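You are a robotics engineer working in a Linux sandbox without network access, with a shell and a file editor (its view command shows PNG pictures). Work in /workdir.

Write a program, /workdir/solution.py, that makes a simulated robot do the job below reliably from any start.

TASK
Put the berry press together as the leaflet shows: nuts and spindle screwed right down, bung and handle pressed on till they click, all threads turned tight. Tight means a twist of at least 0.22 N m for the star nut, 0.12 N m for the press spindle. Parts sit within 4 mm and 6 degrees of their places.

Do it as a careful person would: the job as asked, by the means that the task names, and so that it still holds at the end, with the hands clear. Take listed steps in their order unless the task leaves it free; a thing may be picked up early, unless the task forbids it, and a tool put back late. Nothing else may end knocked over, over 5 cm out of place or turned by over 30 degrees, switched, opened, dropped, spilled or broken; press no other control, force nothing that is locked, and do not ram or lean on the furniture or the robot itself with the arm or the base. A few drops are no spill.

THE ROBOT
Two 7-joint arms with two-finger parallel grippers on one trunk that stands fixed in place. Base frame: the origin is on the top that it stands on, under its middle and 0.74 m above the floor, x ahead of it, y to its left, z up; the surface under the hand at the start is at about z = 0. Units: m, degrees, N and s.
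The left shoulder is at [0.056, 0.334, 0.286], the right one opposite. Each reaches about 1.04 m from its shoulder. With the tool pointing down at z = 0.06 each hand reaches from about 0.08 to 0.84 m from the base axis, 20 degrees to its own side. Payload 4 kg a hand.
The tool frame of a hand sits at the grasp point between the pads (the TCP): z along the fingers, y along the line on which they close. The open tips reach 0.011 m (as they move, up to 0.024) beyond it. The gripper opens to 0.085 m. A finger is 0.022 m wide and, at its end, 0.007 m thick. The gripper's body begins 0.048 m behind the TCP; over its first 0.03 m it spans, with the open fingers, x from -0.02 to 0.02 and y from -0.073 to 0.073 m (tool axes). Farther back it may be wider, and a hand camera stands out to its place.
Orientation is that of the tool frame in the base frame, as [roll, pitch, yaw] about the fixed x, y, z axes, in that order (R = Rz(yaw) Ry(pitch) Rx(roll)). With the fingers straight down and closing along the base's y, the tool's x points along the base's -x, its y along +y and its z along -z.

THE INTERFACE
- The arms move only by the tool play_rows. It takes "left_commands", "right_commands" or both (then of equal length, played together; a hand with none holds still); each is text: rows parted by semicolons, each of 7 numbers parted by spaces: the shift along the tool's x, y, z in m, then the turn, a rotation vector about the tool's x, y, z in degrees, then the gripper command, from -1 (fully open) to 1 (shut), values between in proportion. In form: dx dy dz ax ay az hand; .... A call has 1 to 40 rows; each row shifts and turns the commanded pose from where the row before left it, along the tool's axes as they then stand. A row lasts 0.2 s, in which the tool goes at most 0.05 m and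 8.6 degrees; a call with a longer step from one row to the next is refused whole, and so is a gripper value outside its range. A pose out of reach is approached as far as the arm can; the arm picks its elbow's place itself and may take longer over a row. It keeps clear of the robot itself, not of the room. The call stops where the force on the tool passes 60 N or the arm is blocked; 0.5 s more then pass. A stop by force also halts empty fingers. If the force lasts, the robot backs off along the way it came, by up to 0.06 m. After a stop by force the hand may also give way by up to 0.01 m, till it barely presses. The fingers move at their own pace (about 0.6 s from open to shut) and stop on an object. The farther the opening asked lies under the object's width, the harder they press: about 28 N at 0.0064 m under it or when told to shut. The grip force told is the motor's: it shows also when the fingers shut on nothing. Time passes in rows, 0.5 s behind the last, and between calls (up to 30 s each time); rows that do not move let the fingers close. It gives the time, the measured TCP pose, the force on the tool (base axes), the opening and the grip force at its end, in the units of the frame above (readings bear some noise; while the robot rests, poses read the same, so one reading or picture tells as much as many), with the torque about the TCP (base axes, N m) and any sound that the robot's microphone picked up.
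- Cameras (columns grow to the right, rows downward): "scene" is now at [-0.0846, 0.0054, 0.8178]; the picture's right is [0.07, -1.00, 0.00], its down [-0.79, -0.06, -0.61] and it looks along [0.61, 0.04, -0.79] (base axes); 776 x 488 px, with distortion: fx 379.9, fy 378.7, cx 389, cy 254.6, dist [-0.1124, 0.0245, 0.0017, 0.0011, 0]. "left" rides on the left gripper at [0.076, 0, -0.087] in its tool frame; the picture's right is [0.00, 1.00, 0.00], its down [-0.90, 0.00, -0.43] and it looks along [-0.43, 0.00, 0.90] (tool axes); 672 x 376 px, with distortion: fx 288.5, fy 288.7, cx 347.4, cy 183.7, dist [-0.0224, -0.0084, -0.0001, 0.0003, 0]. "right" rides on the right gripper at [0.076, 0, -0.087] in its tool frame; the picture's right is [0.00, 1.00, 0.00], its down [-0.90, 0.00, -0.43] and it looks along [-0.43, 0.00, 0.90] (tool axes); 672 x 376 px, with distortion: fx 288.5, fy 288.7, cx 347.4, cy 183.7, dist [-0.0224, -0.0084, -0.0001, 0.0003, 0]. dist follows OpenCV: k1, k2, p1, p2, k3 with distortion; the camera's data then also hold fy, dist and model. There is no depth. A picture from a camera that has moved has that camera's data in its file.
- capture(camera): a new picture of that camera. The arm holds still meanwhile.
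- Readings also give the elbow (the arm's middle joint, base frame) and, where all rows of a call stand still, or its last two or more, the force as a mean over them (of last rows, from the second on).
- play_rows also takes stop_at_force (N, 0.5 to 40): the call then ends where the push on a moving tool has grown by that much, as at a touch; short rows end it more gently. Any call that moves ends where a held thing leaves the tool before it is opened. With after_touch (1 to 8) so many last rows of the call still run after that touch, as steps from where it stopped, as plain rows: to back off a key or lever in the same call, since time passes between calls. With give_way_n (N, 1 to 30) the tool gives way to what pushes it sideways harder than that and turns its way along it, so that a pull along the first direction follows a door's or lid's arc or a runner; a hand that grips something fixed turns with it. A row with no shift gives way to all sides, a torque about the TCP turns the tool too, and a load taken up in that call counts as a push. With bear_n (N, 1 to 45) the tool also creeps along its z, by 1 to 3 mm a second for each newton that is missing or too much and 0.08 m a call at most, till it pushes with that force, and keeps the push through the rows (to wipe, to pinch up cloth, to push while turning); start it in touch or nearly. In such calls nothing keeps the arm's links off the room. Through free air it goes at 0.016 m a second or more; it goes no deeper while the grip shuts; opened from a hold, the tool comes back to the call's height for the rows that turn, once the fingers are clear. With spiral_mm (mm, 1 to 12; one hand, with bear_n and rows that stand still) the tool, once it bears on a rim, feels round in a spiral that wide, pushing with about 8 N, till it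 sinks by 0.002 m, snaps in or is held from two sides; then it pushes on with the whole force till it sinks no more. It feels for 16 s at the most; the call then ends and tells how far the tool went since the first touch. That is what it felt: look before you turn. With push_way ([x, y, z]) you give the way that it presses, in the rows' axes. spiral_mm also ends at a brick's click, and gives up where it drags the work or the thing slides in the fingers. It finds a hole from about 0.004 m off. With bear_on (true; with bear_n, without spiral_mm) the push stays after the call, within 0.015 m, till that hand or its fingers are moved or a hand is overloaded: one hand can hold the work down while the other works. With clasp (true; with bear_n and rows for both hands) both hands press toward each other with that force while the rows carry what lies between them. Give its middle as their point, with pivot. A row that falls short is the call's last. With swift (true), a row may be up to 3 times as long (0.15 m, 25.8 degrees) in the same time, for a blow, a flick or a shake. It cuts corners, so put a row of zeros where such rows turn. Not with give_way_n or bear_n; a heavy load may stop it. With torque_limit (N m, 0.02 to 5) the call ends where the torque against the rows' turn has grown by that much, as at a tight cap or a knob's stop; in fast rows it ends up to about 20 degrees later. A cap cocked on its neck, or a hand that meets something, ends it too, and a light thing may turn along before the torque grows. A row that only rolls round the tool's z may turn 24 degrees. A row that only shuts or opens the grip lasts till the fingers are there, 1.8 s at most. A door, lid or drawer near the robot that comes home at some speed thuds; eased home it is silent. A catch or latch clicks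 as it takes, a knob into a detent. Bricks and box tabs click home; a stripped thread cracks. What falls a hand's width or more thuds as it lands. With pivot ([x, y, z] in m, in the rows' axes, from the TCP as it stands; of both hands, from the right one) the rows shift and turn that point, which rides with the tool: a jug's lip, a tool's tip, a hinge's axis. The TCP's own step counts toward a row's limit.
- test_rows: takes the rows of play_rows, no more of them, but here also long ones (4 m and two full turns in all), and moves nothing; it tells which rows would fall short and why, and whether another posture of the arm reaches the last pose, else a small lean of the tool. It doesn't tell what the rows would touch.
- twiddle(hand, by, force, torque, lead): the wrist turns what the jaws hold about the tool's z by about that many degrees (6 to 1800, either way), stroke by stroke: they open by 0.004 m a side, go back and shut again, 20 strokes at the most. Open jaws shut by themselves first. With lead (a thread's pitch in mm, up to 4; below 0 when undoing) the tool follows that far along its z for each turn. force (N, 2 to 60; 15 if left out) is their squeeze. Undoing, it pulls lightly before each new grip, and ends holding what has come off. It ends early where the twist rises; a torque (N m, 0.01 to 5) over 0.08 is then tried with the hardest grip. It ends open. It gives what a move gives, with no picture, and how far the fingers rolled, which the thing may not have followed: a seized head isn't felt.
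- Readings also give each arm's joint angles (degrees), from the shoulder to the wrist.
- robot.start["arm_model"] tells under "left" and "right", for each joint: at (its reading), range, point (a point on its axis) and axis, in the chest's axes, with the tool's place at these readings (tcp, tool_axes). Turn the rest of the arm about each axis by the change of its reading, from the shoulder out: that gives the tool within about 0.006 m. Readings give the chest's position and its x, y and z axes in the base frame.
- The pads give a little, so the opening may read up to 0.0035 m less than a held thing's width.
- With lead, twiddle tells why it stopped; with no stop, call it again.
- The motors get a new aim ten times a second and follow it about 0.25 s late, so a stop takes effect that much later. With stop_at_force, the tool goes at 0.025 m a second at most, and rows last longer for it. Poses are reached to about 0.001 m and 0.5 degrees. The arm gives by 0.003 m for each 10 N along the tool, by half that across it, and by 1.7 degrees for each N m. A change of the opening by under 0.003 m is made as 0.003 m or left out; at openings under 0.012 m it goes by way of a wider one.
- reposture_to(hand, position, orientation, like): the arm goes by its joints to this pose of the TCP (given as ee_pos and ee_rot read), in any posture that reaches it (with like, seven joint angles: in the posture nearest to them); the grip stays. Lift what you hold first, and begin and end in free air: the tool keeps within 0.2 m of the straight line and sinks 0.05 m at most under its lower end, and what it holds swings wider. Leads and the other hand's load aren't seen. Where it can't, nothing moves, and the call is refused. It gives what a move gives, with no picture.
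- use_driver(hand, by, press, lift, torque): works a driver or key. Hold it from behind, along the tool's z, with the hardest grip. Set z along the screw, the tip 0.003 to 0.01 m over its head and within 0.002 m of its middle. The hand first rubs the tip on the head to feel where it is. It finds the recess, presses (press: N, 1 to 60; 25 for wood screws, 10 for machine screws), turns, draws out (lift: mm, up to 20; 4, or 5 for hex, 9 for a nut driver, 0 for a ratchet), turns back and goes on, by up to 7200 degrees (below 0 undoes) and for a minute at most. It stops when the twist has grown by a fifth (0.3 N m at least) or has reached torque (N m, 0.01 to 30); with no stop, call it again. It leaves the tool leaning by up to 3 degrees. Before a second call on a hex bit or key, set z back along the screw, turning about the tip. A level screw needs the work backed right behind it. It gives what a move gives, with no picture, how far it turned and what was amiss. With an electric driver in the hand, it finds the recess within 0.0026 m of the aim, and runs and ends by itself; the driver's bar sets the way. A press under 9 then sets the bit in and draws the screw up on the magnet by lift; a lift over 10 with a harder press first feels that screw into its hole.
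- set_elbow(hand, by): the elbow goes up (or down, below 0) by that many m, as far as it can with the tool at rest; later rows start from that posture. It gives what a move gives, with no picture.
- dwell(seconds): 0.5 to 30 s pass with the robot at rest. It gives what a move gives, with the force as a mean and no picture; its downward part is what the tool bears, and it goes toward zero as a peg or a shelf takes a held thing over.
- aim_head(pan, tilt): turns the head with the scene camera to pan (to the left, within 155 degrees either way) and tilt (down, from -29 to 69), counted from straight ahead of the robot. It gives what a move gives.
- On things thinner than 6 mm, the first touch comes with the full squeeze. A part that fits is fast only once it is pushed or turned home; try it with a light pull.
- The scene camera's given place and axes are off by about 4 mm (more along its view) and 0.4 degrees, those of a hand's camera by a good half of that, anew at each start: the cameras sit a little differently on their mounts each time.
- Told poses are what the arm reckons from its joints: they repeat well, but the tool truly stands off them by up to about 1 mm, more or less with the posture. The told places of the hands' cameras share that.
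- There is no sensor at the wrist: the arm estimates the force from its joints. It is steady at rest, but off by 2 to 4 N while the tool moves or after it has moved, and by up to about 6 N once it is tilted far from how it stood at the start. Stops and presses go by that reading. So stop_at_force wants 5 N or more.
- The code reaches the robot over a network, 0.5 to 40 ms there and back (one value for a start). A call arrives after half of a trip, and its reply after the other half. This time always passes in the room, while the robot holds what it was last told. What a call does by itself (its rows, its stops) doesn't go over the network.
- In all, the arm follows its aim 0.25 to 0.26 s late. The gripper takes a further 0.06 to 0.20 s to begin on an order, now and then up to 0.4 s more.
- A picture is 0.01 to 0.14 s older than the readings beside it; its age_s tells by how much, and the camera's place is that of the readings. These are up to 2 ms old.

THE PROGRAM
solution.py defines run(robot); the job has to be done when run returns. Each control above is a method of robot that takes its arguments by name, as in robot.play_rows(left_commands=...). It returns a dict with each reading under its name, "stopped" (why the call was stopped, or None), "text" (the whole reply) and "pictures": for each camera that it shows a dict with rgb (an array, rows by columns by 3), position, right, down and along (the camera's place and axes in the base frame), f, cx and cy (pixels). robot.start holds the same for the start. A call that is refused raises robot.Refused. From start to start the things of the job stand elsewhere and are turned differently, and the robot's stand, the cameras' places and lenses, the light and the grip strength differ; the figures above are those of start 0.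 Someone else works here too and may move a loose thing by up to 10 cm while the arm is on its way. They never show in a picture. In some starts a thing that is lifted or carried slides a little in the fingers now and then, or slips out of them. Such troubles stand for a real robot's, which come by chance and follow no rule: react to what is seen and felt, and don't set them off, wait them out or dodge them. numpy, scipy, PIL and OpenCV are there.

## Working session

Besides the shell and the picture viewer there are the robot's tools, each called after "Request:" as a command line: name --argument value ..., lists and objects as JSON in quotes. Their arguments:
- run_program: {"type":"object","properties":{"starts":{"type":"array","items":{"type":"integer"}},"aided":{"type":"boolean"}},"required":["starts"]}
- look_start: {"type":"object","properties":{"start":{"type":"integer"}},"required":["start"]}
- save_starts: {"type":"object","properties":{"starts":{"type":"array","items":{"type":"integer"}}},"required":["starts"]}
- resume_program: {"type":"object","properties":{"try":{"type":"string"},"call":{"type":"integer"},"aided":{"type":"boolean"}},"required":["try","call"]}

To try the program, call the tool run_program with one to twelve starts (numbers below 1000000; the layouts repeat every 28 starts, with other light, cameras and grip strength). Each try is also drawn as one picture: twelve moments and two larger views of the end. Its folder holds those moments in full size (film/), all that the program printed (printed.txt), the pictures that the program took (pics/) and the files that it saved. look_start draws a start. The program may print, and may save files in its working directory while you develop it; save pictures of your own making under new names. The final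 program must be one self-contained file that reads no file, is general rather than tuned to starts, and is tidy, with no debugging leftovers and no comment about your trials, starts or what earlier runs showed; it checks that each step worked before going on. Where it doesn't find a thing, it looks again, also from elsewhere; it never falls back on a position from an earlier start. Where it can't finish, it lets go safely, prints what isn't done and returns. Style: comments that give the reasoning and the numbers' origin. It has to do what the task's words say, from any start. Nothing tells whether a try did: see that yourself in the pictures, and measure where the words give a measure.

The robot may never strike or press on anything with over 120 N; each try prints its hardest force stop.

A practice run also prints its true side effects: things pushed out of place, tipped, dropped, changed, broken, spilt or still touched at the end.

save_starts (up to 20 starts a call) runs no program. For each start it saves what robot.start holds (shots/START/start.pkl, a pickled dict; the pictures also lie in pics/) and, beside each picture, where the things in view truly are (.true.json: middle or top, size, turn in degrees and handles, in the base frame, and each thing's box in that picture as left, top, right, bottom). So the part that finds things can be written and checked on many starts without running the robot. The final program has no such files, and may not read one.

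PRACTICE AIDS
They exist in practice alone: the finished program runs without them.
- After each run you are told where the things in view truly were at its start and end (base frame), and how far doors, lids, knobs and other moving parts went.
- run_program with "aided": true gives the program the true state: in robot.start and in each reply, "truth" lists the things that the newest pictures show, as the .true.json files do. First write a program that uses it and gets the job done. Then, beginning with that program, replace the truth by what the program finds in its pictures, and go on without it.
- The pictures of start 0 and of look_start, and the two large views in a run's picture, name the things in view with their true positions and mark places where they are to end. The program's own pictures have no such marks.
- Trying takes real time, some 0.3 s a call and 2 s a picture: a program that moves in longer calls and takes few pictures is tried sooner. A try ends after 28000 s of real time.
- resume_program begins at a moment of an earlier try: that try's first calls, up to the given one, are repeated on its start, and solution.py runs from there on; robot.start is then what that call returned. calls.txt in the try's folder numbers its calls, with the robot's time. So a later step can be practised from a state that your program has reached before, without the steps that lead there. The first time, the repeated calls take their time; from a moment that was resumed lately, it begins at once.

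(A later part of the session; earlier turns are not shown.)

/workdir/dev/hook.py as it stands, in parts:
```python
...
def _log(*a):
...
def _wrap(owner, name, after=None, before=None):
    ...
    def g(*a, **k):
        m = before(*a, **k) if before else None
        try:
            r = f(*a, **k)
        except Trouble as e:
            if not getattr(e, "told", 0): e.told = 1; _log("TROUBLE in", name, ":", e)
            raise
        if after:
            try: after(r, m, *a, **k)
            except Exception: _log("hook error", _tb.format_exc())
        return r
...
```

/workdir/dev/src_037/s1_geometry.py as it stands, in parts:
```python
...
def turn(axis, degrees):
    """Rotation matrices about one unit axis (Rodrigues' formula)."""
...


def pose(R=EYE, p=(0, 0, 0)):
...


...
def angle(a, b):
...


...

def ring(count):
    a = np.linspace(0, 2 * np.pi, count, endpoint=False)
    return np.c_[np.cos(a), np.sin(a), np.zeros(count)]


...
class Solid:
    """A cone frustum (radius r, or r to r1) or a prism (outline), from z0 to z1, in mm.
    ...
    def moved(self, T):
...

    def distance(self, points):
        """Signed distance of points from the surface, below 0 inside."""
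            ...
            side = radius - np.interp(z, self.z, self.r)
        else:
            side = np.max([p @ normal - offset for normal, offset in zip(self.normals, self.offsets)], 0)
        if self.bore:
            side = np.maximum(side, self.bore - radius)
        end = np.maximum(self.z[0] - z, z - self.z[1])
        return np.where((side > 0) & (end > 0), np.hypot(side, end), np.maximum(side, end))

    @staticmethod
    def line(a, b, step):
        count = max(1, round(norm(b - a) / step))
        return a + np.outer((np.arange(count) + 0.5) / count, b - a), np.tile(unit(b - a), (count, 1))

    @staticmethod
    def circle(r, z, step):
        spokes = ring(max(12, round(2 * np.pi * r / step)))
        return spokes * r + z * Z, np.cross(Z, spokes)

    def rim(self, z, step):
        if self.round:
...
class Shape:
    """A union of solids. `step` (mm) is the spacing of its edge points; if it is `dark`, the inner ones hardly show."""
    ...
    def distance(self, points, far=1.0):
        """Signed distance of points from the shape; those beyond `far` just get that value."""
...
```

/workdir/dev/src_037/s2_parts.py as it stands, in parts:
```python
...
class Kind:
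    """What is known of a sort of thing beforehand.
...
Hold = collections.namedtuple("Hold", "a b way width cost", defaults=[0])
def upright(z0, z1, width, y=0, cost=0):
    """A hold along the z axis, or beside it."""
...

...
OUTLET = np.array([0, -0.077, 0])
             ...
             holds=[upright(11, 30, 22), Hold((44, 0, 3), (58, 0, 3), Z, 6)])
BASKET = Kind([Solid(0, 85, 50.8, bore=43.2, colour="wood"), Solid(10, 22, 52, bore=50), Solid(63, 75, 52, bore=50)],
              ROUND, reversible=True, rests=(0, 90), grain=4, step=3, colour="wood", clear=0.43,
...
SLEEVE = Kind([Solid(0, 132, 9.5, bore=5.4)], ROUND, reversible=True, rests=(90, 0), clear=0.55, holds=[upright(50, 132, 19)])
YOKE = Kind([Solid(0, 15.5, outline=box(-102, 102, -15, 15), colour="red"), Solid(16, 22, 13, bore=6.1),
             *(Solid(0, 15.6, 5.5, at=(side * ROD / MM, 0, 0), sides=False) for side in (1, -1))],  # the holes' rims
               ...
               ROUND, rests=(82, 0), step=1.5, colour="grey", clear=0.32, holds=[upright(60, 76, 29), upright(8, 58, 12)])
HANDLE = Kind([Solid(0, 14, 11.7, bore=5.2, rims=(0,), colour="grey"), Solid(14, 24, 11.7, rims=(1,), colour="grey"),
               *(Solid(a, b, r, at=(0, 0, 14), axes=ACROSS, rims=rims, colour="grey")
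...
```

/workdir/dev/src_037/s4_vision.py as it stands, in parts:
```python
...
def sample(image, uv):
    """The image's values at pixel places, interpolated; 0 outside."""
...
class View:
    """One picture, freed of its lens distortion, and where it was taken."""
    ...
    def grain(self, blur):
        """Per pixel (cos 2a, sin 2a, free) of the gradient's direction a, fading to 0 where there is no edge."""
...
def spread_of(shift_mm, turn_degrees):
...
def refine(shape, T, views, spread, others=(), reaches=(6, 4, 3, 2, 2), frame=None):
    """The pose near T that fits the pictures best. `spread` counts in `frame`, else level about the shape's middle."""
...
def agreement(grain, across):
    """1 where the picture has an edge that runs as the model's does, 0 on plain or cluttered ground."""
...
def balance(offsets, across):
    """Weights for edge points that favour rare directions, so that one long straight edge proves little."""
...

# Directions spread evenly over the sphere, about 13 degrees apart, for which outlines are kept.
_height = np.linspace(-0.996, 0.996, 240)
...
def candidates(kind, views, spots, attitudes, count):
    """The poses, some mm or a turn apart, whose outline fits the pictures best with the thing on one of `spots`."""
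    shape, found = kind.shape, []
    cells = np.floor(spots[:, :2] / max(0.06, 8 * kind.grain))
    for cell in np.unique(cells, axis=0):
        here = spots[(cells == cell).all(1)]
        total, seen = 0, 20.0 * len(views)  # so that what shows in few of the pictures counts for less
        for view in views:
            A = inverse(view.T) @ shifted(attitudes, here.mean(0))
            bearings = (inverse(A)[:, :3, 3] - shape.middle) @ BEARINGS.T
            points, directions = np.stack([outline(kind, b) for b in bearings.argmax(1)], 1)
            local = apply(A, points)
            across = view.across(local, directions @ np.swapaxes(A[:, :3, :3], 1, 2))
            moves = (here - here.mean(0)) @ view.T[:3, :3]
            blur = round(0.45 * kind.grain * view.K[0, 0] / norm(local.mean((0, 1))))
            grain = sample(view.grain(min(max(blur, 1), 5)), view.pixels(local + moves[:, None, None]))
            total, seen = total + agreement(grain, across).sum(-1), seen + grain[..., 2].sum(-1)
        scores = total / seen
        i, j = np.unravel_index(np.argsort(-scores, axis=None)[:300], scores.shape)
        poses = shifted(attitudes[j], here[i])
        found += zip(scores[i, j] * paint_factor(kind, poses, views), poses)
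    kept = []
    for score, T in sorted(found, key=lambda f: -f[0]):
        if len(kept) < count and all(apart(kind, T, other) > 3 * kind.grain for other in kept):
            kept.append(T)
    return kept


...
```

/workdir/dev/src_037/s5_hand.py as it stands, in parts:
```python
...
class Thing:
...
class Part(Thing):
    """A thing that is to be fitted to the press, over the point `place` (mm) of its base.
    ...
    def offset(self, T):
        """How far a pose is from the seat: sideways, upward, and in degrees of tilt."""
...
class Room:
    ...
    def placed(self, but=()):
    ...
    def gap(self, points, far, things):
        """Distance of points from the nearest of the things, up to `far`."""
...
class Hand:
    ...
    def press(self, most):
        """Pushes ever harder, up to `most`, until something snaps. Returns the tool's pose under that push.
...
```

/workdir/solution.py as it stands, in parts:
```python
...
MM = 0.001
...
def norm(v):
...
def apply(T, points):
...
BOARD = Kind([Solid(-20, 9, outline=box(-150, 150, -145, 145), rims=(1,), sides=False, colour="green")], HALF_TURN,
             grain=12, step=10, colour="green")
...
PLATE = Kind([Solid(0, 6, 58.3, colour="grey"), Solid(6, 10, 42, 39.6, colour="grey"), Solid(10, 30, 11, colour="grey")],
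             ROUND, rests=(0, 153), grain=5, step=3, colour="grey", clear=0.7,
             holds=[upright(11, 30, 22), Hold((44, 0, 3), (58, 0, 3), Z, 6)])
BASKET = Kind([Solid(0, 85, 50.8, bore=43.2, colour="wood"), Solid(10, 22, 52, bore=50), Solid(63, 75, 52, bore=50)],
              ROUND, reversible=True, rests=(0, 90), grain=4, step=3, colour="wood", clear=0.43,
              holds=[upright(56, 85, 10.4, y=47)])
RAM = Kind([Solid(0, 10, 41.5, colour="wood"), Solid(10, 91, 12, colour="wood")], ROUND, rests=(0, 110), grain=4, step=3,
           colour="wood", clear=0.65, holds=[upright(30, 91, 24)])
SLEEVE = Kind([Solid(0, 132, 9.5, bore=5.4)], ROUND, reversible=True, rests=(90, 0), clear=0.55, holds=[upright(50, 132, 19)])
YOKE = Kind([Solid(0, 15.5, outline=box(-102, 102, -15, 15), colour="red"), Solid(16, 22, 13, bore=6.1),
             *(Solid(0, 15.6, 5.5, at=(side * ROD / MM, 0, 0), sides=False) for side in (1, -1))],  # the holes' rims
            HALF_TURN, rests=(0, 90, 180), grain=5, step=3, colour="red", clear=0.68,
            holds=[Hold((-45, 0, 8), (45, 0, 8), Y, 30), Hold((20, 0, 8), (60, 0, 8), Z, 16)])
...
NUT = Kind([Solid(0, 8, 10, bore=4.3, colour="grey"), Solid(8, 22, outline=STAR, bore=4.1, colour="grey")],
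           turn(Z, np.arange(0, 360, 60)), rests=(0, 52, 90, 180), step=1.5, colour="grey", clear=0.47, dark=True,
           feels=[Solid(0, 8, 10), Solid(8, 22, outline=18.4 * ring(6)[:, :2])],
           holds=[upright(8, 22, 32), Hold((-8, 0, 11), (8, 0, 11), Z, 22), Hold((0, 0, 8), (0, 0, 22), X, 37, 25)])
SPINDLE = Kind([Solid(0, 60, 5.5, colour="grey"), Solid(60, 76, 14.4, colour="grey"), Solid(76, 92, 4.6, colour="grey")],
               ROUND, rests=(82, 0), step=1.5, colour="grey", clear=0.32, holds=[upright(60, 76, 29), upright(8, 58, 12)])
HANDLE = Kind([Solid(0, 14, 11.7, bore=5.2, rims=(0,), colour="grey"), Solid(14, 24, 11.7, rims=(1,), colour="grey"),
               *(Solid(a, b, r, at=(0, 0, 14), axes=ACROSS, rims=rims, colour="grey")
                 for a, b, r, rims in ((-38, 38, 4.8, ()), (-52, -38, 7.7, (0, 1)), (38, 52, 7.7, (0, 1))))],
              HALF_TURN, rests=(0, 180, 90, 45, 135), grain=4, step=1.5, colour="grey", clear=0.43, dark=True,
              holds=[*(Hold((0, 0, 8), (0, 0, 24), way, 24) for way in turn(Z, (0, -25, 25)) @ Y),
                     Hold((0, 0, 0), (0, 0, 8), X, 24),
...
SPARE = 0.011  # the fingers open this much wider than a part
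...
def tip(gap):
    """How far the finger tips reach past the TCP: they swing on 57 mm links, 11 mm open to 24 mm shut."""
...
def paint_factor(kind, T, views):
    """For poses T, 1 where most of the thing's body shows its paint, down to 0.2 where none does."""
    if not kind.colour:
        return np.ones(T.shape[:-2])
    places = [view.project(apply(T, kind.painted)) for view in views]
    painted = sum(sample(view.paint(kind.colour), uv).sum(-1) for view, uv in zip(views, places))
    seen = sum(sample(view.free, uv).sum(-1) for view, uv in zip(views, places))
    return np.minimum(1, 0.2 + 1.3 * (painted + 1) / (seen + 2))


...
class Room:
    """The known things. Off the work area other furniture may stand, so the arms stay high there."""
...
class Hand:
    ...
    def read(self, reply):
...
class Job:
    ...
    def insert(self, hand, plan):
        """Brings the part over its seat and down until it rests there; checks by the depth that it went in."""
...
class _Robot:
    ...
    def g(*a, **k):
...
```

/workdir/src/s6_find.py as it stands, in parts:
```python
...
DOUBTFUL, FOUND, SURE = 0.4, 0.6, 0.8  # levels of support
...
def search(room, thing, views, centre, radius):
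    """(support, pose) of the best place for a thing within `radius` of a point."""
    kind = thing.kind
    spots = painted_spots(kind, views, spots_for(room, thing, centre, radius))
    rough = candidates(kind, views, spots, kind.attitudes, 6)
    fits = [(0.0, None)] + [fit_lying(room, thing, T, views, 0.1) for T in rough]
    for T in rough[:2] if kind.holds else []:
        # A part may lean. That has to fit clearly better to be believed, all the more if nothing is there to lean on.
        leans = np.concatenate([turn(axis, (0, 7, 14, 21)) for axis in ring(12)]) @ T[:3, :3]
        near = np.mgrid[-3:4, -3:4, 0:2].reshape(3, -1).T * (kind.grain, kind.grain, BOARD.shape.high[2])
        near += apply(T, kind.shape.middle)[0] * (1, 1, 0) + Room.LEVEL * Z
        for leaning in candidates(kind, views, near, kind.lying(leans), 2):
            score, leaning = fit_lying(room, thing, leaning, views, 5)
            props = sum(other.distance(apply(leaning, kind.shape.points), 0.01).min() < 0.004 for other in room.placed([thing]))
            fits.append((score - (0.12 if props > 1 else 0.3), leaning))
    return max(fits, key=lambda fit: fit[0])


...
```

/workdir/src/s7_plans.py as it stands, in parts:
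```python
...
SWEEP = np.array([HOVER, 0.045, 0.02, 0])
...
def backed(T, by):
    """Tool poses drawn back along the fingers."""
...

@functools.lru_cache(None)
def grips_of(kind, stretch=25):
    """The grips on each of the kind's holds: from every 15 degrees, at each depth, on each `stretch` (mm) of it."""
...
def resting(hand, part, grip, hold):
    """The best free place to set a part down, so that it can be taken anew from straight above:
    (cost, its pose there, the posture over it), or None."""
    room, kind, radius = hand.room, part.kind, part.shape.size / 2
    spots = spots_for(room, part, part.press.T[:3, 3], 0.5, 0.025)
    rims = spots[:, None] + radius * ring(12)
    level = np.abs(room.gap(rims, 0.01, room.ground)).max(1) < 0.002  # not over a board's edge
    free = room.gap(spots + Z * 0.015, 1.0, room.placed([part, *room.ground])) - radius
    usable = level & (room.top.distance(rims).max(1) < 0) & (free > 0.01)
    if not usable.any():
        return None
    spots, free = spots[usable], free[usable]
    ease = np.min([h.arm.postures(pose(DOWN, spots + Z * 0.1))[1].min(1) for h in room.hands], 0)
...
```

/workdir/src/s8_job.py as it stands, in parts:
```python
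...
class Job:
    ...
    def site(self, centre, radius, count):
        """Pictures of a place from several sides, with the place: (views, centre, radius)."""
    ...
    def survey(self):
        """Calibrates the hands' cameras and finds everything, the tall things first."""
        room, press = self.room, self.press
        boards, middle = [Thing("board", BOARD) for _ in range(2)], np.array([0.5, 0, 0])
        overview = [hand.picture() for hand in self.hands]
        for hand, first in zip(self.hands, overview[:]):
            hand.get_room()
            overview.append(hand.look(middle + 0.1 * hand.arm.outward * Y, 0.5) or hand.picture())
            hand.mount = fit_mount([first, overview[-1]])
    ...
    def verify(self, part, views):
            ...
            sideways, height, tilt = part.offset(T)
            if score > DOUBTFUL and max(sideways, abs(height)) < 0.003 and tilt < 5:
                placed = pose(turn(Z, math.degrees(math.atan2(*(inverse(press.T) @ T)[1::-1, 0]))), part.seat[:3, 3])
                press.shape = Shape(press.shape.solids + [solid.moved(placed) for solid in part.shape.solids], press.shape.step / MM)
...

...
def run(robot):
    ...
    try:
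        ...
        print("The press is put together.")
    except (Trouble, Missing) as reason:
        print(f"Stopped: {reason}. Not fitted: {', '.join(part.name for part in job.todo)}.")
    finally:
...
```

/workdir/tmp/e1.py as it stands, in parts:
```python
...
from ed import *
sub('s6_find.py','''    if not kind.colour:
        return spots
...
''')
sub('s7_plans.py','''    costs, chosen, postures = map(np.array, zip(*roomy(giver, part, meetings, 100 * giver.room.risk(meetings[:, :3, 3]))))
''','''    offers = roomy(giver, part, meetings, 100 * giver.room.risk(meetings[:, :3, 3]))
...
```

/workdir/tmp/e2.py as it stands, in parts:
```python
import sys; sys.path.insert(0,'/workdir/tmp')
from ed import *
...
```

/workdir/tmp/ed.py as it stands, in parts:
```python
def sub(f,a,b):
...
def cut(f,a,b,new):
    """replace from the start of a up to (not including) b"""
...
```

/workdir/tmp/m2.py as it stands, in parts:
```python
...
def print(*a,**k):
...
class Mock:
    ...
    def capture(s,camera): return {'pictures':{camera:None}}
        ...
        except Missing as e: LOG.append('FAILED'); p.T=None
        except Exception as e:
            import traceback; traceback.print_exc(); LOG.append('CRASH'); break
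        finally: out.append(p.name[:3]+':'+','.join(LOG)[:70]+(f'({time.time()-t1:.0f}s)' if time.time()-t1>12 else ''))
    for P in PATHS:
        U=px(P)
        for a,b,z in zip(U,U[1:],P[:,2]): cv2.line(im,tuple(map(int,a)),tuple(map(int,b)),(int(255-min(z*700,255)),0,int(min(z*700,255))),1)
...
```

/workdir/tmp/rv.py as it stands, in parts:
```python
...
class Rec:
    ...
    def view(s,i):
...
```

View /workdir/runs/039_start491/film.png

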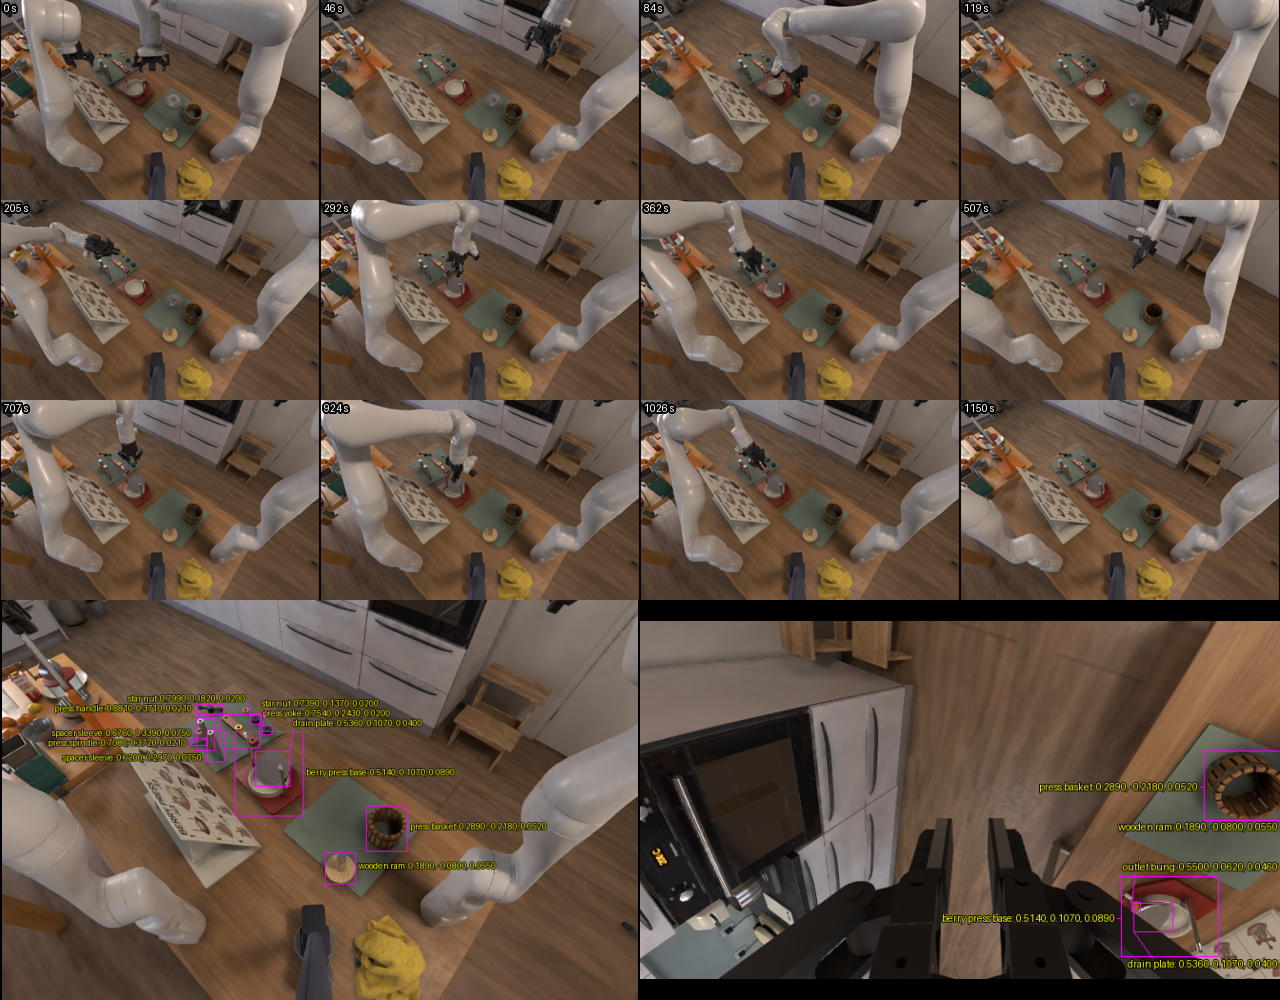

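```bash
cd /workdir; cat tmp/d1.py; python tmp/d1.py 2>&1 | tail -30
```

```text
import glob,re,pickle,numpy as np,os,sys
np.set_printoptions(precision=0,suppress=True)
tot=0
for d in sorted(glob.glob(sys.argv[1] if len(sys.argv)>1 else 'runs/0[23][0-9]_start*')):
    if not os.path.exists(d+'/rec.pkl') or not os.path.exists(d+'/log.txt'): continue
    L=open(d+'/log.txt').read().splitlines()
    if not any('survey' in l for l in L[:3]): continue
    tot+=1; rec=None; name=None
    for l in L:
        if 'ATTEMPT' in l: name=l.split('ATTEMPT ')[1]
        if 'TROUBLE' in l and 'left the fingers' in l:
            rec=rec or pickle.load(open(d+'/rec.pkl','rb')); n=int(re.search(r'# *(\d+)',l)[1]); nm,k,r=rec[n]
            side=k.get('hand') or ('left' if 'left_commands' in k else 'right' if 'right_commands' in k else min(('left','right'),key=lambda s:r[s+'_finger_gap']))
            p=np.array(r[side+'_ee_pos']); press=None; land=None
            for j in range(n,min(n+60,len(rec))):
                if isinstance(rec[j][2],dict):
                    for t in rec[j][2].get('truth') or []:
                        if 'base' in t['name'] and 'centre' in t: press=np.array(t['centre'])
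                        if name.split()[-1] in t['name'] and rec[j][0]=='capture' and land is None and 'centre' in t and j>n+2: land=t
            print(d[5:],name,l.split('in ')[1].split(' :')[0],'at',p*1e3,'press dist',None if press is None else round(np.linalg.norm((p-press)[:2])*1e3),'landed',land and (np.array(land['centre'])*1e3,land['tilt']))
print(tot)
026_start7 bung put_down at [663. -17.  74.] press dist 214 landed (array([ 724.,   90., -730.]), 93)
027_start4 bung pass_over at [484. 216. 268.] press dist 223 landed (array([498., 194.,  10.]), 93)
028_start10 yoke attempt at [740. 260.  69.] press dist 267 landed (array([755., 273.,  20.]), 0)
028_start14 ram insert at [370. -61. 220.] press dist 210 landed (array([360., -64.,  55.]), 0)
029_start18 bung pass_over at [607. 184. 283.] press dist 131 landed (array([778., 323.,  18.]), 93)
029_start19 spindle attempt at [697. 478.  56.] press dist 459 landed (array([717., 467.,  15.]), 91)
029_start20 ram insert at [ 496. -258.  209.] press dist 300 landed (array([ 494., -281.,   55.]), 0)
033_start23 ram attempt at [ 463. -276.  132.] press dist 296 landed (array([ 461., -275.,   55.]), 0)
033_start27 ram attempt at [310.  18. 134.] press dist 241 landed (array([308.,  20.,  55.]), 0)
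033_start27 handle insert at [434.  14. 273.] press dist 124 landed (array([480., -47.,  12.]), 90)
035_start129 sleeve attempt at [589. 299. 198.] press dist 215 landed (array([589., 300.,  75.]), 0)
035_start129 handle insert at [413. -52. 177.] press dist 179 landed (array([409.,  20.,  12.]), 180)
035_start160 bung attempt at [631. 405.  98.] press dist 391 landed (array([650., 395.,  27.]), 180)
035_start160 ram insert at [ 489. -176.  276.] press dist 219 landed (array([ 457., -193.,   55.]), 0)
035_start160 ram attempt at [ 457. -194.  145.] press dist 238 landed (array([ 462., -194.,   55.]), 0)
039_start491 drain plate insert at [461. 129. 228.] press dist 57 landed (array([536., 106.,  40.]), 153)
039_start613 handle insert at [550. 237. 195.] press dist 254 landed (array([579., 250.,  21.]), 90)
70
```

```bash
cd /workdir; cp dev/hook_plain.py dev/hook.py; cat > tmp/e3.py <<'E'
import sys; sys.path.insert(0,'/workdir/tmp')
from ed import *
sub('s6_find.py','''        near = np.mgrid[-3:4, -3:4, 0:2].reshape(3, -1).T * (kind.grain, kind.grain, BOARD.shape.high[2])
        near += apply(T, kind.shape.middle)[0] * (1, 1, 0) + Room.LEVEL * Z
''','''        near = apply(T, kind.shape.middle)[0] * (1, 1, 0) + np.mgrid[-3:4, -3:4, 0:1].reshape(3, -1).T * kind.grain
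        # Its lowest point is on the table, on a board, or on whatever the rough fit lies on.
        levels = {0, 9, round((apply(T, kind.painted)[:, 2].min() - Room.LEVEL) / MM)}
        near = np.concatenate([near + Z * (Room.LEVEL + level * MM) for level in levels])
'''.replace('kind.painted','kind.shape.points.clip(min=(-1, -1, 0))'))
sub('s7_plans.py','''    room, kind, radius = hand.room, part.kind, part.shape.size / 2
''','''    room, kind, radius = hand.room, part.kind, norm(part.shape.points - part.shape.middle).max() + 0.005
''')
E
python tmp/e3.py; ./mk.sh final; awk 'length>120' solution.py | wc -l; awk 'length>130' solution.py | wc -l; grep -n "clip(min=(-1, -1, 0))" solution.py | cut -c1-150; python - <<'E'
exec(open('/workdir/solution.py').read())
for n in 'BUNG PLATE BASKET RAM SLEEVE YOKE NUT SPINDLE HANDLE'.split():
    s=globals()[n].shape; print(n, round(s.size*500), round(norm(s.points-s.middle).max()*1e3), (s.low*1e3).round(1), len(s.points))
E
python -m pyflakes solution.py 2>&1 | head; python -m pycodestyle --version; python -m black --version
```

```text
1939 solution.py
35
2
246:        self.painted = painted[np.linspace(0, len(painted) - 1, 41).astype(int)].clip(min=(-1, -1, 0))
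251:        shift[..., 2] = -(R[..., 2, :] @ self.shape.points.clip(min=(-1, -1, 0)).T).min(-1)
1190:        levels = {0, 9, round((apply(T, kind.shape.points.clip(min=(-1, -1, 0)))[:, 2].min() - Room.LEVEL) / MM)}
BUNG 22 20 [-9.2 -9.2  0. ] 160
PLATE 84 60 [-58.2 -58.3   0. ] 1193
BASKET 85 66 [-52.  -51.9   0. ] 2340
RAM 74 62 [-41.4 -41.5   0. ] 632
SLEEVE 67 67 [-9.5 -9.5  0. ] 284
YOKE 104 104 [-102.  -15.    0.] 744
NUT 27 21 [-16.8 -18.5   0. ] 202
SPINDLE 50 46 [-14.1 -14.3   0. ] 276
HANDLE 55 53 [-52.  -11.7   0. ] 400
python3.13: No module named pyflakes
python3.13: No module named pycodestyle
python3.13: No module named black
```

```bash
cd /workdir; sed -i 's/apply(T, kind.shape.points.clip(min=(-1, -1, 0)))\[:, 2\]/apply(T, kind.shape.points)[:, 2]/' src/s6_find.py; for f in src/*.py; do awk -v f=$(basename $f) 'length>120{print f":"FNR": "$0}' $f; done
```

```text
s1_geometry.py:198:             result[near] = np.min([result[near]] + [solid.distance(points) for solid, (a, b) in zip(self.solids, self.bounds)
s2_parts.py:69: BASE = Kind([Solid(0, 17, outline=[(107, 71), (-107, 71), (-107, -50), (-30, -94), (30, -94), (107, -50)], colour="red"),
s2_parts.py:82: BUNG = Kind([Solid(0, 14, 5.2, 6, colour="yellow"), Solid(14, 17, 9.2, colour="yellow"), Solid(17, 36, 7.9, colour="yellow")],
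s2_parts.py:85: PLATE = Kind([Solid(0, 6, 58.3, colour="grey"), Solid(6, 10, 42, 39.6, colour="grey"), Solid(10, 30, 11, colour="grey")],
s2_parts.py:91: RAM = Kind([Solid(0, 10, 41.5, colour="wood"), Solid(10, 91, 12, colour="wood")], ROUND, rests=(0, 110), grain=4, step=3,
s2_parts.py:93: SLEEVE = Kind([Solid(0, 132, 9.5, bore=5.4)], ROUND, reversible=True, rests=(90, 0), clear=0.55, holds=[upright(50, 132, 19)])
s2_parts.py:104: SPINDLE = Kind([Solid(0, 60, 5.5, colour="grey"), Solid(60, 76, 14.4, colour="grey"), Solid(76, 92, 4.6, colour="grey")],
s2_parts.py:105:                ROUND, rests=(82, 0), step=1.5, colour="grey", clear=0.32, holds=[upright(60, 76, 29), upright(8, 58, 12)])
s4_vision.py:102:         merit = (here >= before) * (here > after) * here / (here + 15) * np.exp(-0.5 * (offsets[2:-2] / (0.6 * reach)) ** 2)
s4_vision.py:199:             found = agreement(sample(view.grain(0.8), uv + across * offset[:, None]), across) / (1 + (offset / 1.2) ** 4)
s4_vision.py:207: BEARINGS = np.einsum("nij,nj->ni", turn(Z, 137.508 * np.arange(240)), np.outer(np.sqrt(1 - _height ** 2), X) + np.outer(_height, Z))
s4_vision.py:273:         slope = norm(sum(sample(view.tone, uv + across) - sample(view.tone, uv - across) for view in views)) / len(views)
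s5_hand.py:111:         """How bad it is if a part slips out there: the higher, the farther it bounces, off the table or into the press."""
s5_hand.py:131:         self.load = self.grip = self.hold = None  # the part in the fingers, how it was taken, its pose in the tool frame
s5_hand.py:264:         """Shuts the fingers, and takes the part as held if they stop at its width; a nut's goes by 5 mm with its turn."""
s5_hand.py:280:         """Whether the joints' straight way between two postures is free: by 20 mm, or less near an end that has less."""
s5_hand.py:398:         hidden = np.minimum(self.room.gap(rays, 0.01, self.room.placed()), self.other.distance(rays, 0.01)).min(1) < 0.005
s6_find.py:16:     # The big things stand on the table. A part may lie on a board, and later fall on the base's plate or the tub's floor.
s6_find.py:63:             props = sum(other.distance(apply(leaning, kind.shape.points), 0.01).min() < 0.004 for other in room.placed([thing]))
s6_find.py:93:     fitted = refine(part.shape, T, [view], spread_of((1.5, 0.4, 0.15), (0.7, 2, 0.7)), reaches=(7, 4, 3, 2), frame=frame)
s6_find.py:102:     Small parts are easily mistaken for turned ones, so the farther a pose is from the known one, the better it has to fit.
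s7_plans.py:31:         self.tips = np.array(list(itertools.product((-0.011, 0.011), np.linspace(-1, 1, 4) * (width / 2 + 0.012), [tip(width)])))
s7_plans.py:35:         for gap, T, least in ((self.width + 0.003, self.T, 0.0012), (self.width + SPARE, backed(self.T, SWEEP[1:]), 0.0025)):
s7_plans.py:65:                 if length[i] >= 6 and key not in kept and all(norm(T[i, :3, 3] - g.T[:3, 3]) > 1.5 * MM for g in kept.values()):
s7_plans.py:127:     """As Hand.ranked, but without the poses in which the arm or wrist would come within 30 mm of anything but the part."""
s7_plans.py:144:     meetings = pose(Rotation.random(6000, random).as_matrix(), random.uniform((0.25, -0.3, 0.1), (0.7, 0.35, 0.34), (6000, 3)))
s7_plans.py:224:     usable = (leans < 92) & (room.gap(apply(T, np.stack([g.tips for g in grips])), 0.01, room.placed([part])).min(-1) > 0.0008)
s8_job.py:24:                      *(Part("star nut", NUT, press, rod, 166, 174.6, 177, lean=0, lead=1.5, twist=0.36) for rod in rods),
s8_job.py:52:                 score, T, views = max((score, T, views), (*search(self.room, thing, *site), site[0]), key=lambda fit: fit[0])
s8_job.py:70:         grid = grid[(self.room.area.distance(grid) < -0.08) & (norm(grid) > 0.22) & (grid[:, 0] > 0.1)]  # not on the trunk
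s8_job.py:85:         overview += [View(reply["pictures"]["scene"]) for reply in (self.robot.start, self.robot.capture(camera="scene"))]
s8_job.py:280:             # A stop by force leaves the hand up to 4 mm short. That is too coarse for the push fits, whose rims are low.
s8_job.py:302:         """Pushes until the part snaps in. Push fits take up to 30 N, and friction and the arm's reckoning add to that."""
s8_job.py:351:                 press.shape = Shape(press.shape.solids + [solid.moved(placed) for solid in part.shape.solids], press.shape.step / MM)
s8_job.py:391:         """Tries a step until it works. To plan anew for a slid part costs little, so that counts as a third of a try."""
```

```bash
cd /workdir; cat > tmp/e4.py <<'E'
import sys; sys.path.insert(0,'/workdir/tmp')
from ed import *
# ---- geometry
sub('s1_geometry.py','''            result[near] = np.min([result[near]] + [solid.distance(points) for solid, (a, b) in zip(self.solids, self.bounds)
                                                    if min(*(high - a), *(b - low)) > -far], 0)
''','''            close = [solid for solid, (a, b) in zip(self.solids, self.bounds) if min(*(high - a), *(b - low)) > -far]
            result[near] = np.min([result[near]] + [solid.distance(points) for solid in close], 0)
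''')
sub('s1_geometry.py','''def ring(count):
''','''def ring(count):
    """Level unit vectors, evenly spread."""
''')
sub('s1_geometry.py','''    @staticmethod
    def line(a, b, step):
''','''    @staticmethod
    def line(a, b, step):
        """Points about `step` apart on a line, and its direction at each; likewise `circle` and `rim`."""
''')
# ---- parts
sub('s2_parts.py','''BASE = Kind([Solid(0, 17, outline=[(107, 71), (-107, 71), (-107, -50), (-30, -94), (30, -94), (107, -50)], colour="red"),
             Solid(18, 42, 65.2, bore=61.4), Solid(18, 22, 62, rims=(), sides=False),
             Solid(18, 41.6, 13, bore=5.9, at=OUTLET / MM),
''','''FOOT = [(107, 71), (-107, 71), (-107, -50), (-30, -94), (30, -94), (107, -50)]
BASE = Kind([Solid(0, 17, outline=FOOT, colour="red"),
             Solid(18, 42, 65.2, bore=61.4), Solid(18, 22, 62, rims=(), sides=False),  # the tub and its floor
             Solid(18, 41.6, 13, bore=5.9, at=OUTLET / MM),  # the bung's socket
''')
cut('s2_parts.py','BUNG = Kind(','BASKET = Kind(','''BUNG = Kind([Solid(0, 14, 5.2, 6, colour="yellow"), Solid(14, 17, 9.2, colour="yellow"),
             Solid(17, 36, 7.9, colour="yellow")],
            ROUND, rests=(94, 0, 180), grain=2.5, step=1.5, colour="yellow", clear=0.32,
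            holds=[upright(18, 36, 16), upright(0, 13, 12, cost=20), Hold((-5, 0, 18), (5, 0, 18), Z, 36)])
PLATE = Kind([Solid(0, 6, 58.3, colour="grey"), Solid(6, 10, 42, 39.6, colour="grey"),
              Solid(10, 30, 11, colour="grey")],
             ROUND, rests=(0, 153), grain=5, step=3, colour="grey", clear=0.7,
             holds=[upright(11, 30, 22), Hold((44, 0, 3), (58, 0, 3), Z, 6)])
''')
cut('s2_parts.py','RAM = Kind(','YOKE = Kind(','''RAM = Kind([Solid(0, 10, 41.5, colour="wood"), Solid(10, 91, 12, colour="wood")],
           ROUND, rests=(0, 110), grain=4, step=3, colour="wood", clear=0.65, holds=[upright(30, 91, 24)])
SLEEVE = Kind([Solid(0, 132, 9.5, bore=5.4)],
              ROUND, reversible=True, rests=(90, 0), clear=0.55, holds=[upright(50, 132, 19)])
''')
cut('s2_parts.py','SPINDLE = Kind(','HANDLE = Kind(','''SPINDLE = Kind([Solid(0, 60, 5.5, colour="grey"), Solid(60, 76, 14.4, colour="grey"),
                Solid(76, 92, 4.6, colour="grey")],
               ROUND, rests=(82, 0), step=1.5, colour="grey", clear=0.32,
               holds=[upright(60, 76, 29), upright(8, 58, 12)])
''')
sub('s2_parts.py','''        shift[..., 2] = -(R[..., 2, :] @ self.shape.points.clip(min=(-1, -1, 0)).T).min(-1)
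''','''        shift[..., 2] = -(R[..., 2, :] @ self.shape.points.clip(min=(-1, -1, 0)).T).min(-1)  # clipped for BOARD
''')
# ---- vision
sub('s4_vision.py','''        merit = (here >= before) * (here > after) * here / (here + 15) * np.exp(-0.5 * (offsets[2:-2] / (0.6 * reach)) ** 2)
''','''        nearness = np.exp(-0.5 * (offsets[2:-2] / (0.6 * reach)) ** 2)
        merit = (here >= before) * (here > after) * here / (here + 15) * nearness  # a step of 15 is a plain edge
''')
sub('s4_vision.py','''            found = agreement(sample(view.grain(0.8), uv + across * offset[:, None]), across) / (1 + (offset / 1.2) ** 4)
            total += found @ balance(uv - uv.mean(0), across)
''','''            found = agreement(sample(view.grain(0.8), uv + across * offset[:, None]), across)
            total += found / (1 + (offset / 1.2) ** 4) @ balance(uv - uv.mean(0), across)  # good to about a pixel
''')
cut('s4_vision.py','# Directions spread evenly','@functools.lru_cache(None)\ndef outline','''# Directions for which outlines are kept, about 13 degrees apart: a spiral round the sphere by the golden angle.
BEARINGS = (turn(Z, 137.508 * np.arange(240)) @ turn(Y, np.degrees(np.arccos(np.linspace(-0.996, 0.996, 240))))) @ Z


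''')
sub('s4_vision.py','''        slope = norm(sum(sample(view.tone, uv + across) - sample(view.tone, uv - across) for view in views)) / len(views)
''','''        slope = norm(np.mean([sample(view.tone, uv + across) - sample(view.tone, uv - across) for view in views], 0))
''')
# ---- hand
sub('s5_hand.py','''"""How bad it is if a part slips out there: the higher, the farther it bounces, off the table or into the press."""''',
 '''"""How bad it is if a part falls there: the higher, the farther it bounces, off the table or into the press."""''')
sub('s5_hand.py','''        self.load = self.grip = self.hold = None  # the part in the fingers, how it was taken, its pose in the tool frame
''','''        self.load = self.grip = self.hold = None  # the part it holds, how it took it, its pose in the tool frame
''')
sub('s5_hand.py','''"""Shuts the fingers, and takes the part as held if they stop at its width; a nut's goes by 5 mm with its turn."""''',
 '''"""Shuts the fingers; the part is held if they stop at its width. A nut's goes by 5 mm with its turn."""''')
sub('s5_hand.py','''"""Whether the joints' straight way between two postures is free: by 20 mm, or less near an end that has less."""''',
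 '''"""Whether the joints' straight way between two postures is free: by 20 mm, less near an end that has less."""''')
sub('s5_hand.py','''        hidden = np.minimum(self.room.gap(rays, 0.01, self.room.placed()), self.other.distance(rays, 0.01)).min(1) < 0.005
        cost = 150 * (scale - 1) + (angle(sight, axis) - 25) ** 2 / 15 + 100 * hidden
''','''        passing = np.minimum(self.room.gap(rays, 0.01, self.room.placed()), self.other.distance(rays, 0.01)).min(1)
        cost = 150 * (scale - 1) + (angle(sight, axis) - 25) ** 2 / 15 + 100 * (passing < 0.005)
''')
# ---- find
sub('s6_find.py','''    # The big things stand on the table. A part may lie on a board, and later fall on the base's plate or the tub's floor.
''','''    # The big things stand on the table. A part may lie on a board, and later fall on the base's foot or into the tub.
''')
sub('s6_find.py','''            props = sum(other.distance(apply(leaning, kind.shape.points), 0.01).min() < 0.004 for other in room.placed([thing]))
''','''            points = apply(leaning, kind.shape.points)
            props = sum(other.distance(points, 0.01).min() < 0.004 for other in room.placed([thing]))
''')
sub('s6_find.py','''    fitted = refine(part.shape, T, [view], spread_of((1.5, 0.4, 0.15), (0.7, 2, 0.7)), reaches=(7, 4, 3, 2), frame=frame)
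''','''    fitted = refine(part.shape, T, [view], spread_of((1.5, 0.4, 0.15), (0.7, 2, 0.7)), (), (7, 4, 3, 2), frame)
''')
sub('s6_find.py','''    Small parts are easily mistaken for turned ones, so the farther a pose is from the known one, the better it has to fit.
''','''    A small part is easily taken for a turned one, so the farther a pose is from the known one, the better it must fit.
''')
# ---- plans
sub('s7_plans.py','''        self.tips = np.array(list(itertools.product((-0.011, 0.011), np.linspace(-1, 1, 4) * (width / 2 + 0.012), [tip(width)])))
''','''        span = np.linspace(-1, 1, 4) * (width / 2 + 0.012)  # across both open fingers, which are 22 mm wide
        self.tips = np.array(list(itertools.product((-0.011, 0.011), span, [tip(width)])))
''')
sub('s7_plans.py','''        for gap, T, least in ((self.width + 0.003, self.T, 0.0012), (self.width + SPARE, backed(self.T, SWEEP[1:]), 0.0025)):
''','''        for gap, T, least in ((self.width + 0.003, self.T, 0.0012),
                              (self.width + SPARE, backed(self.T, SWEEP[1:]), 0.0025)):
''')
sub('s7_plans.py','''                if length[i] >= 6 and key not in kept and all(norm(T[i, :3, 3] - g.T[:3, 3]) > 1.5 * MM for g in kept.values()):
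''','''                new = key not in kept and all(norm(T[i, :3, 3] - g.T[:3, 3]) > 1.5 * MM for g in kept.values())
                if new and length[i] >= 6:
''')
sub('s7_plans.py','''"""As Hand.ranked, but without the poses in which the arm or wrist would come within 30 mm of anything but the part."""''',
 '''"""As Hand.ranked, without the poses in which the arm or wrist comes within 30 mm of anything but the part."""''')
sub('s7_plans.py','''    meetings = pose(Rotation.random(6000, random).as_matrix(), random.uniform((0.25, -0.3, 0.1), (0.7, 0.35, 0.34), (6000, 3)))
    meetings = meetings[meetings[:, 2, 2] < 0.2]
''','''    meetings = pose(Rotation.random(6000, random).as_matrix(),
                    random.uniform((0.25, -0.3, 0.1), (0.7, 0.35, 0.34), (6000, 3)))
    meetings = meetings[meetings[:, 2, 2] < 0.2]  # fingers that point upward would put the wrist on the table
''')
sub('s7_plans.py','''    usable = (leans < 92) & (room.gap(apply(T, np.stack([g.tips for g in grips])), 0.01, room.placed([part])).min(-1) > 0.0008)
''','''    tips = apply(T, np.stack([g.tips for g in grips]))
    usable = (leans < 92) & (room.gap(tips, 0.01, room.placed([part])).min(-1) > 0.0008)
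''')
# ---- job
sub('s8_job.py','''                     *(Part("star nut", NUT, press, rod, 166, 174.6, 177, lean=0, lead=1.5, twist=0.36) for rod in rods),
''','''                     *(Part("star nut", NUT, press, rod, 166, 174.6, 177, lean=0, lead=1.5, twist=0.36)
                       for rod in rods),
''')
sub('s8_job.py','''                score, T, views = max((score, T, views), (*search(self.room, thing, *site), site[0]), key=lambda fit: fit[0])
''','''                found = *search(self.room, thing, *site), site[0]
                score, T, views = max((score, T, views), found, key=lambda fit: fit[0])
''')
sub('s8_job.py','''        grid = grid[(self.room.area.distance(grid) < -0.08) & (norm(grid) > 0.22) & (grid[:, 0] > 0.1)]  # not on the trunk
''','''        grid = grid[self.room.area.distance(grid) < -0.08]
        grid = grid[(norm(grid) > 0.22) & (grid[:, 0] > 0.1)]  # not on or behind the trunk
''')
sub('s8_job.py','''        overview += [View(reply["pictures"]["scene"]) for reply in (self.robot.start, self.robot.capture(camera="scene"))]
''','''        for reply in self.robot.start, self.robot.capture(camera="scene"):  # the arms hide other things in each
            overview.append(View(reply["pictures"]["scene"]))
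''')
sub('s8_job.py','''            # A stop by force leaves the hand up to 4 mm short. That is too coarse for the push fits, whose rims are low.
''','''            # A stop by force leaves the hand up to 4 mm short: too coarse for the push fits, whose rims are low.
''')
sub('s8_job.py','''"""Pushes until the part snaps in. Push fits take up to 30 N, and friction and the arm's reckoning add to that."""''',
 '''"""Pushes until the part snaps in. Push fits take up to 30 N; friction and the arm's reckoning add to that."""''')
sub('s8_job.py','''                press.shape = Shape(press.shape.solids + [solid.moved(placed) for solid in part.shape.solids], press.shape.step / MM)
                part.T = None
''','''                solids = press.shape.solids + [solid.moved(placed) for solid in part.shape.solids]
                press.shape, part.T = Shape(solids, press.shape.step / MM), None
''')
sub('s8_job.py','''"""Tries a step until it works. To plan anew for a slid part costs little, so that counts as a third of a try."""''',
 '''"""Tries a step until it works. To plan anew for a slid part costs little, and counts as a third of a try."""''')
sub('s8_job.py','''        boards, middle = [Thing("board", BOARD) for _ in range(2)], np.array([0.5, 0, 0])
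''','''        boards = [Thing("board", BOARD) for _ in range(2)]
        middle = np.array([0.5, 0, 0])  # of what both hands can reach
''')
sub('s8_job.py','''            if score > DOUBTFUL and max(sideways, abs(height)) < 0.003 and tilt < 5:
''','''            if score > DOUBTFUL and max(sideways, abs(height)) < 0.003 and tilt < 5:  # the task allows 4 mm, 6 degrees
''')
sub('s8_job.py','''    except (Trouble, Missing) as reason:
''','''    except Exception as reason:  # whatever the cause, it ends with the hands empty and out of the way
''')
E
python tmp/e4.py; ./mk.sh final; awk 'length>120' solution.py; cat > tmp/unused.py <<'E'
import ast,collections,re
src=open('/workdir/solution.py').read(); t=ast.parse(src)
names=collections.Counter(re.findall(r'[A-Za-z_]\w*',re.sub(r'#.*','',re.sub(r'"""[\s\S]*?"""','',src))))
for n in ast.walk(t):
    if isinstance(n,(ast.FunctionDef,ast.ClassDef)) and names[n.name]<2: print('unused def',n.name)
    if isinstance(n,ast.Attribute) and isinstance(n.ctx,ast.Store) and not any(isinstance(m,ast.Attribute) and m.attr==n.attr and isinstance(m.ctx,ast.Load) for m in ast.walk(t)): print('unused attr',n.attr)
    if isinstance(n,ast.FunctionDef):
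        st={m.id for m in ast.walk(n) if isinstance(m,ast.Name) and isinstance(m.ctx,ast.Store)}|{a.arg for a in n.args.args}
        ld={m.id for m in ast.walk(n) if isinstance(m,ast.Name) and isinstance(m.ctx,ast.Load)}
        u=st-ld-{'_','self'}
        if u: print(n.name,u)
for n in t.body:
    if isinstance(n,ast.Assign):
        for m in ast.walk(n.targets[0]):
            if isinstance(m,ast.Name) and names[m.id]<2: print('unused const',m.id)
E
python tmp/unused.py; python - <<'E'
exec(open('/workdir/solution.py').read())
_h = np.linspace(-0.996, 0.996, 240)
B = np.einsum("nij,nj->ni", turn(Z, 137.508 * np.arange(240)), np.outer(np.sqrt(1 - _h ** 2), X) + np.outer(_h, Z))
print(abs(B-BEARINGS).max())
a=np.arange(1,4.);print(a/(1+a)@a, (a/(1+a))@a)
E
```

```text
1958 solution.py
candidates {'score'}
unused def run
5.273559366969494e-16
4.083333333333333 4.083333333333333
```

```bash
cd /workdir; sed -i 's/    for score, T in sorted(found, key=lambda f: -f\[0\]):/    for _, T in sorted(found, key=lambda f: -f[0]):/' src/s4_vision.py; python - <<'E'
h=open('/workdir/dev/hook_plain.py').read()
h=h.replace('''            raise
        if after:''','''            raise
        except Exception as e:
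            if not getattr(e, "told", 0): e.told = 1; _log("EXCEPTION", _tb.format_exc())
            raise
        if after:''')
open('/workdir/dev/hook_plain.py','w').write(h); open('/workdir/dev/hook.py','w').write(h)
E
./mk.sh; cp -r src dev/src_040
```

```text
2087 solution.py
```

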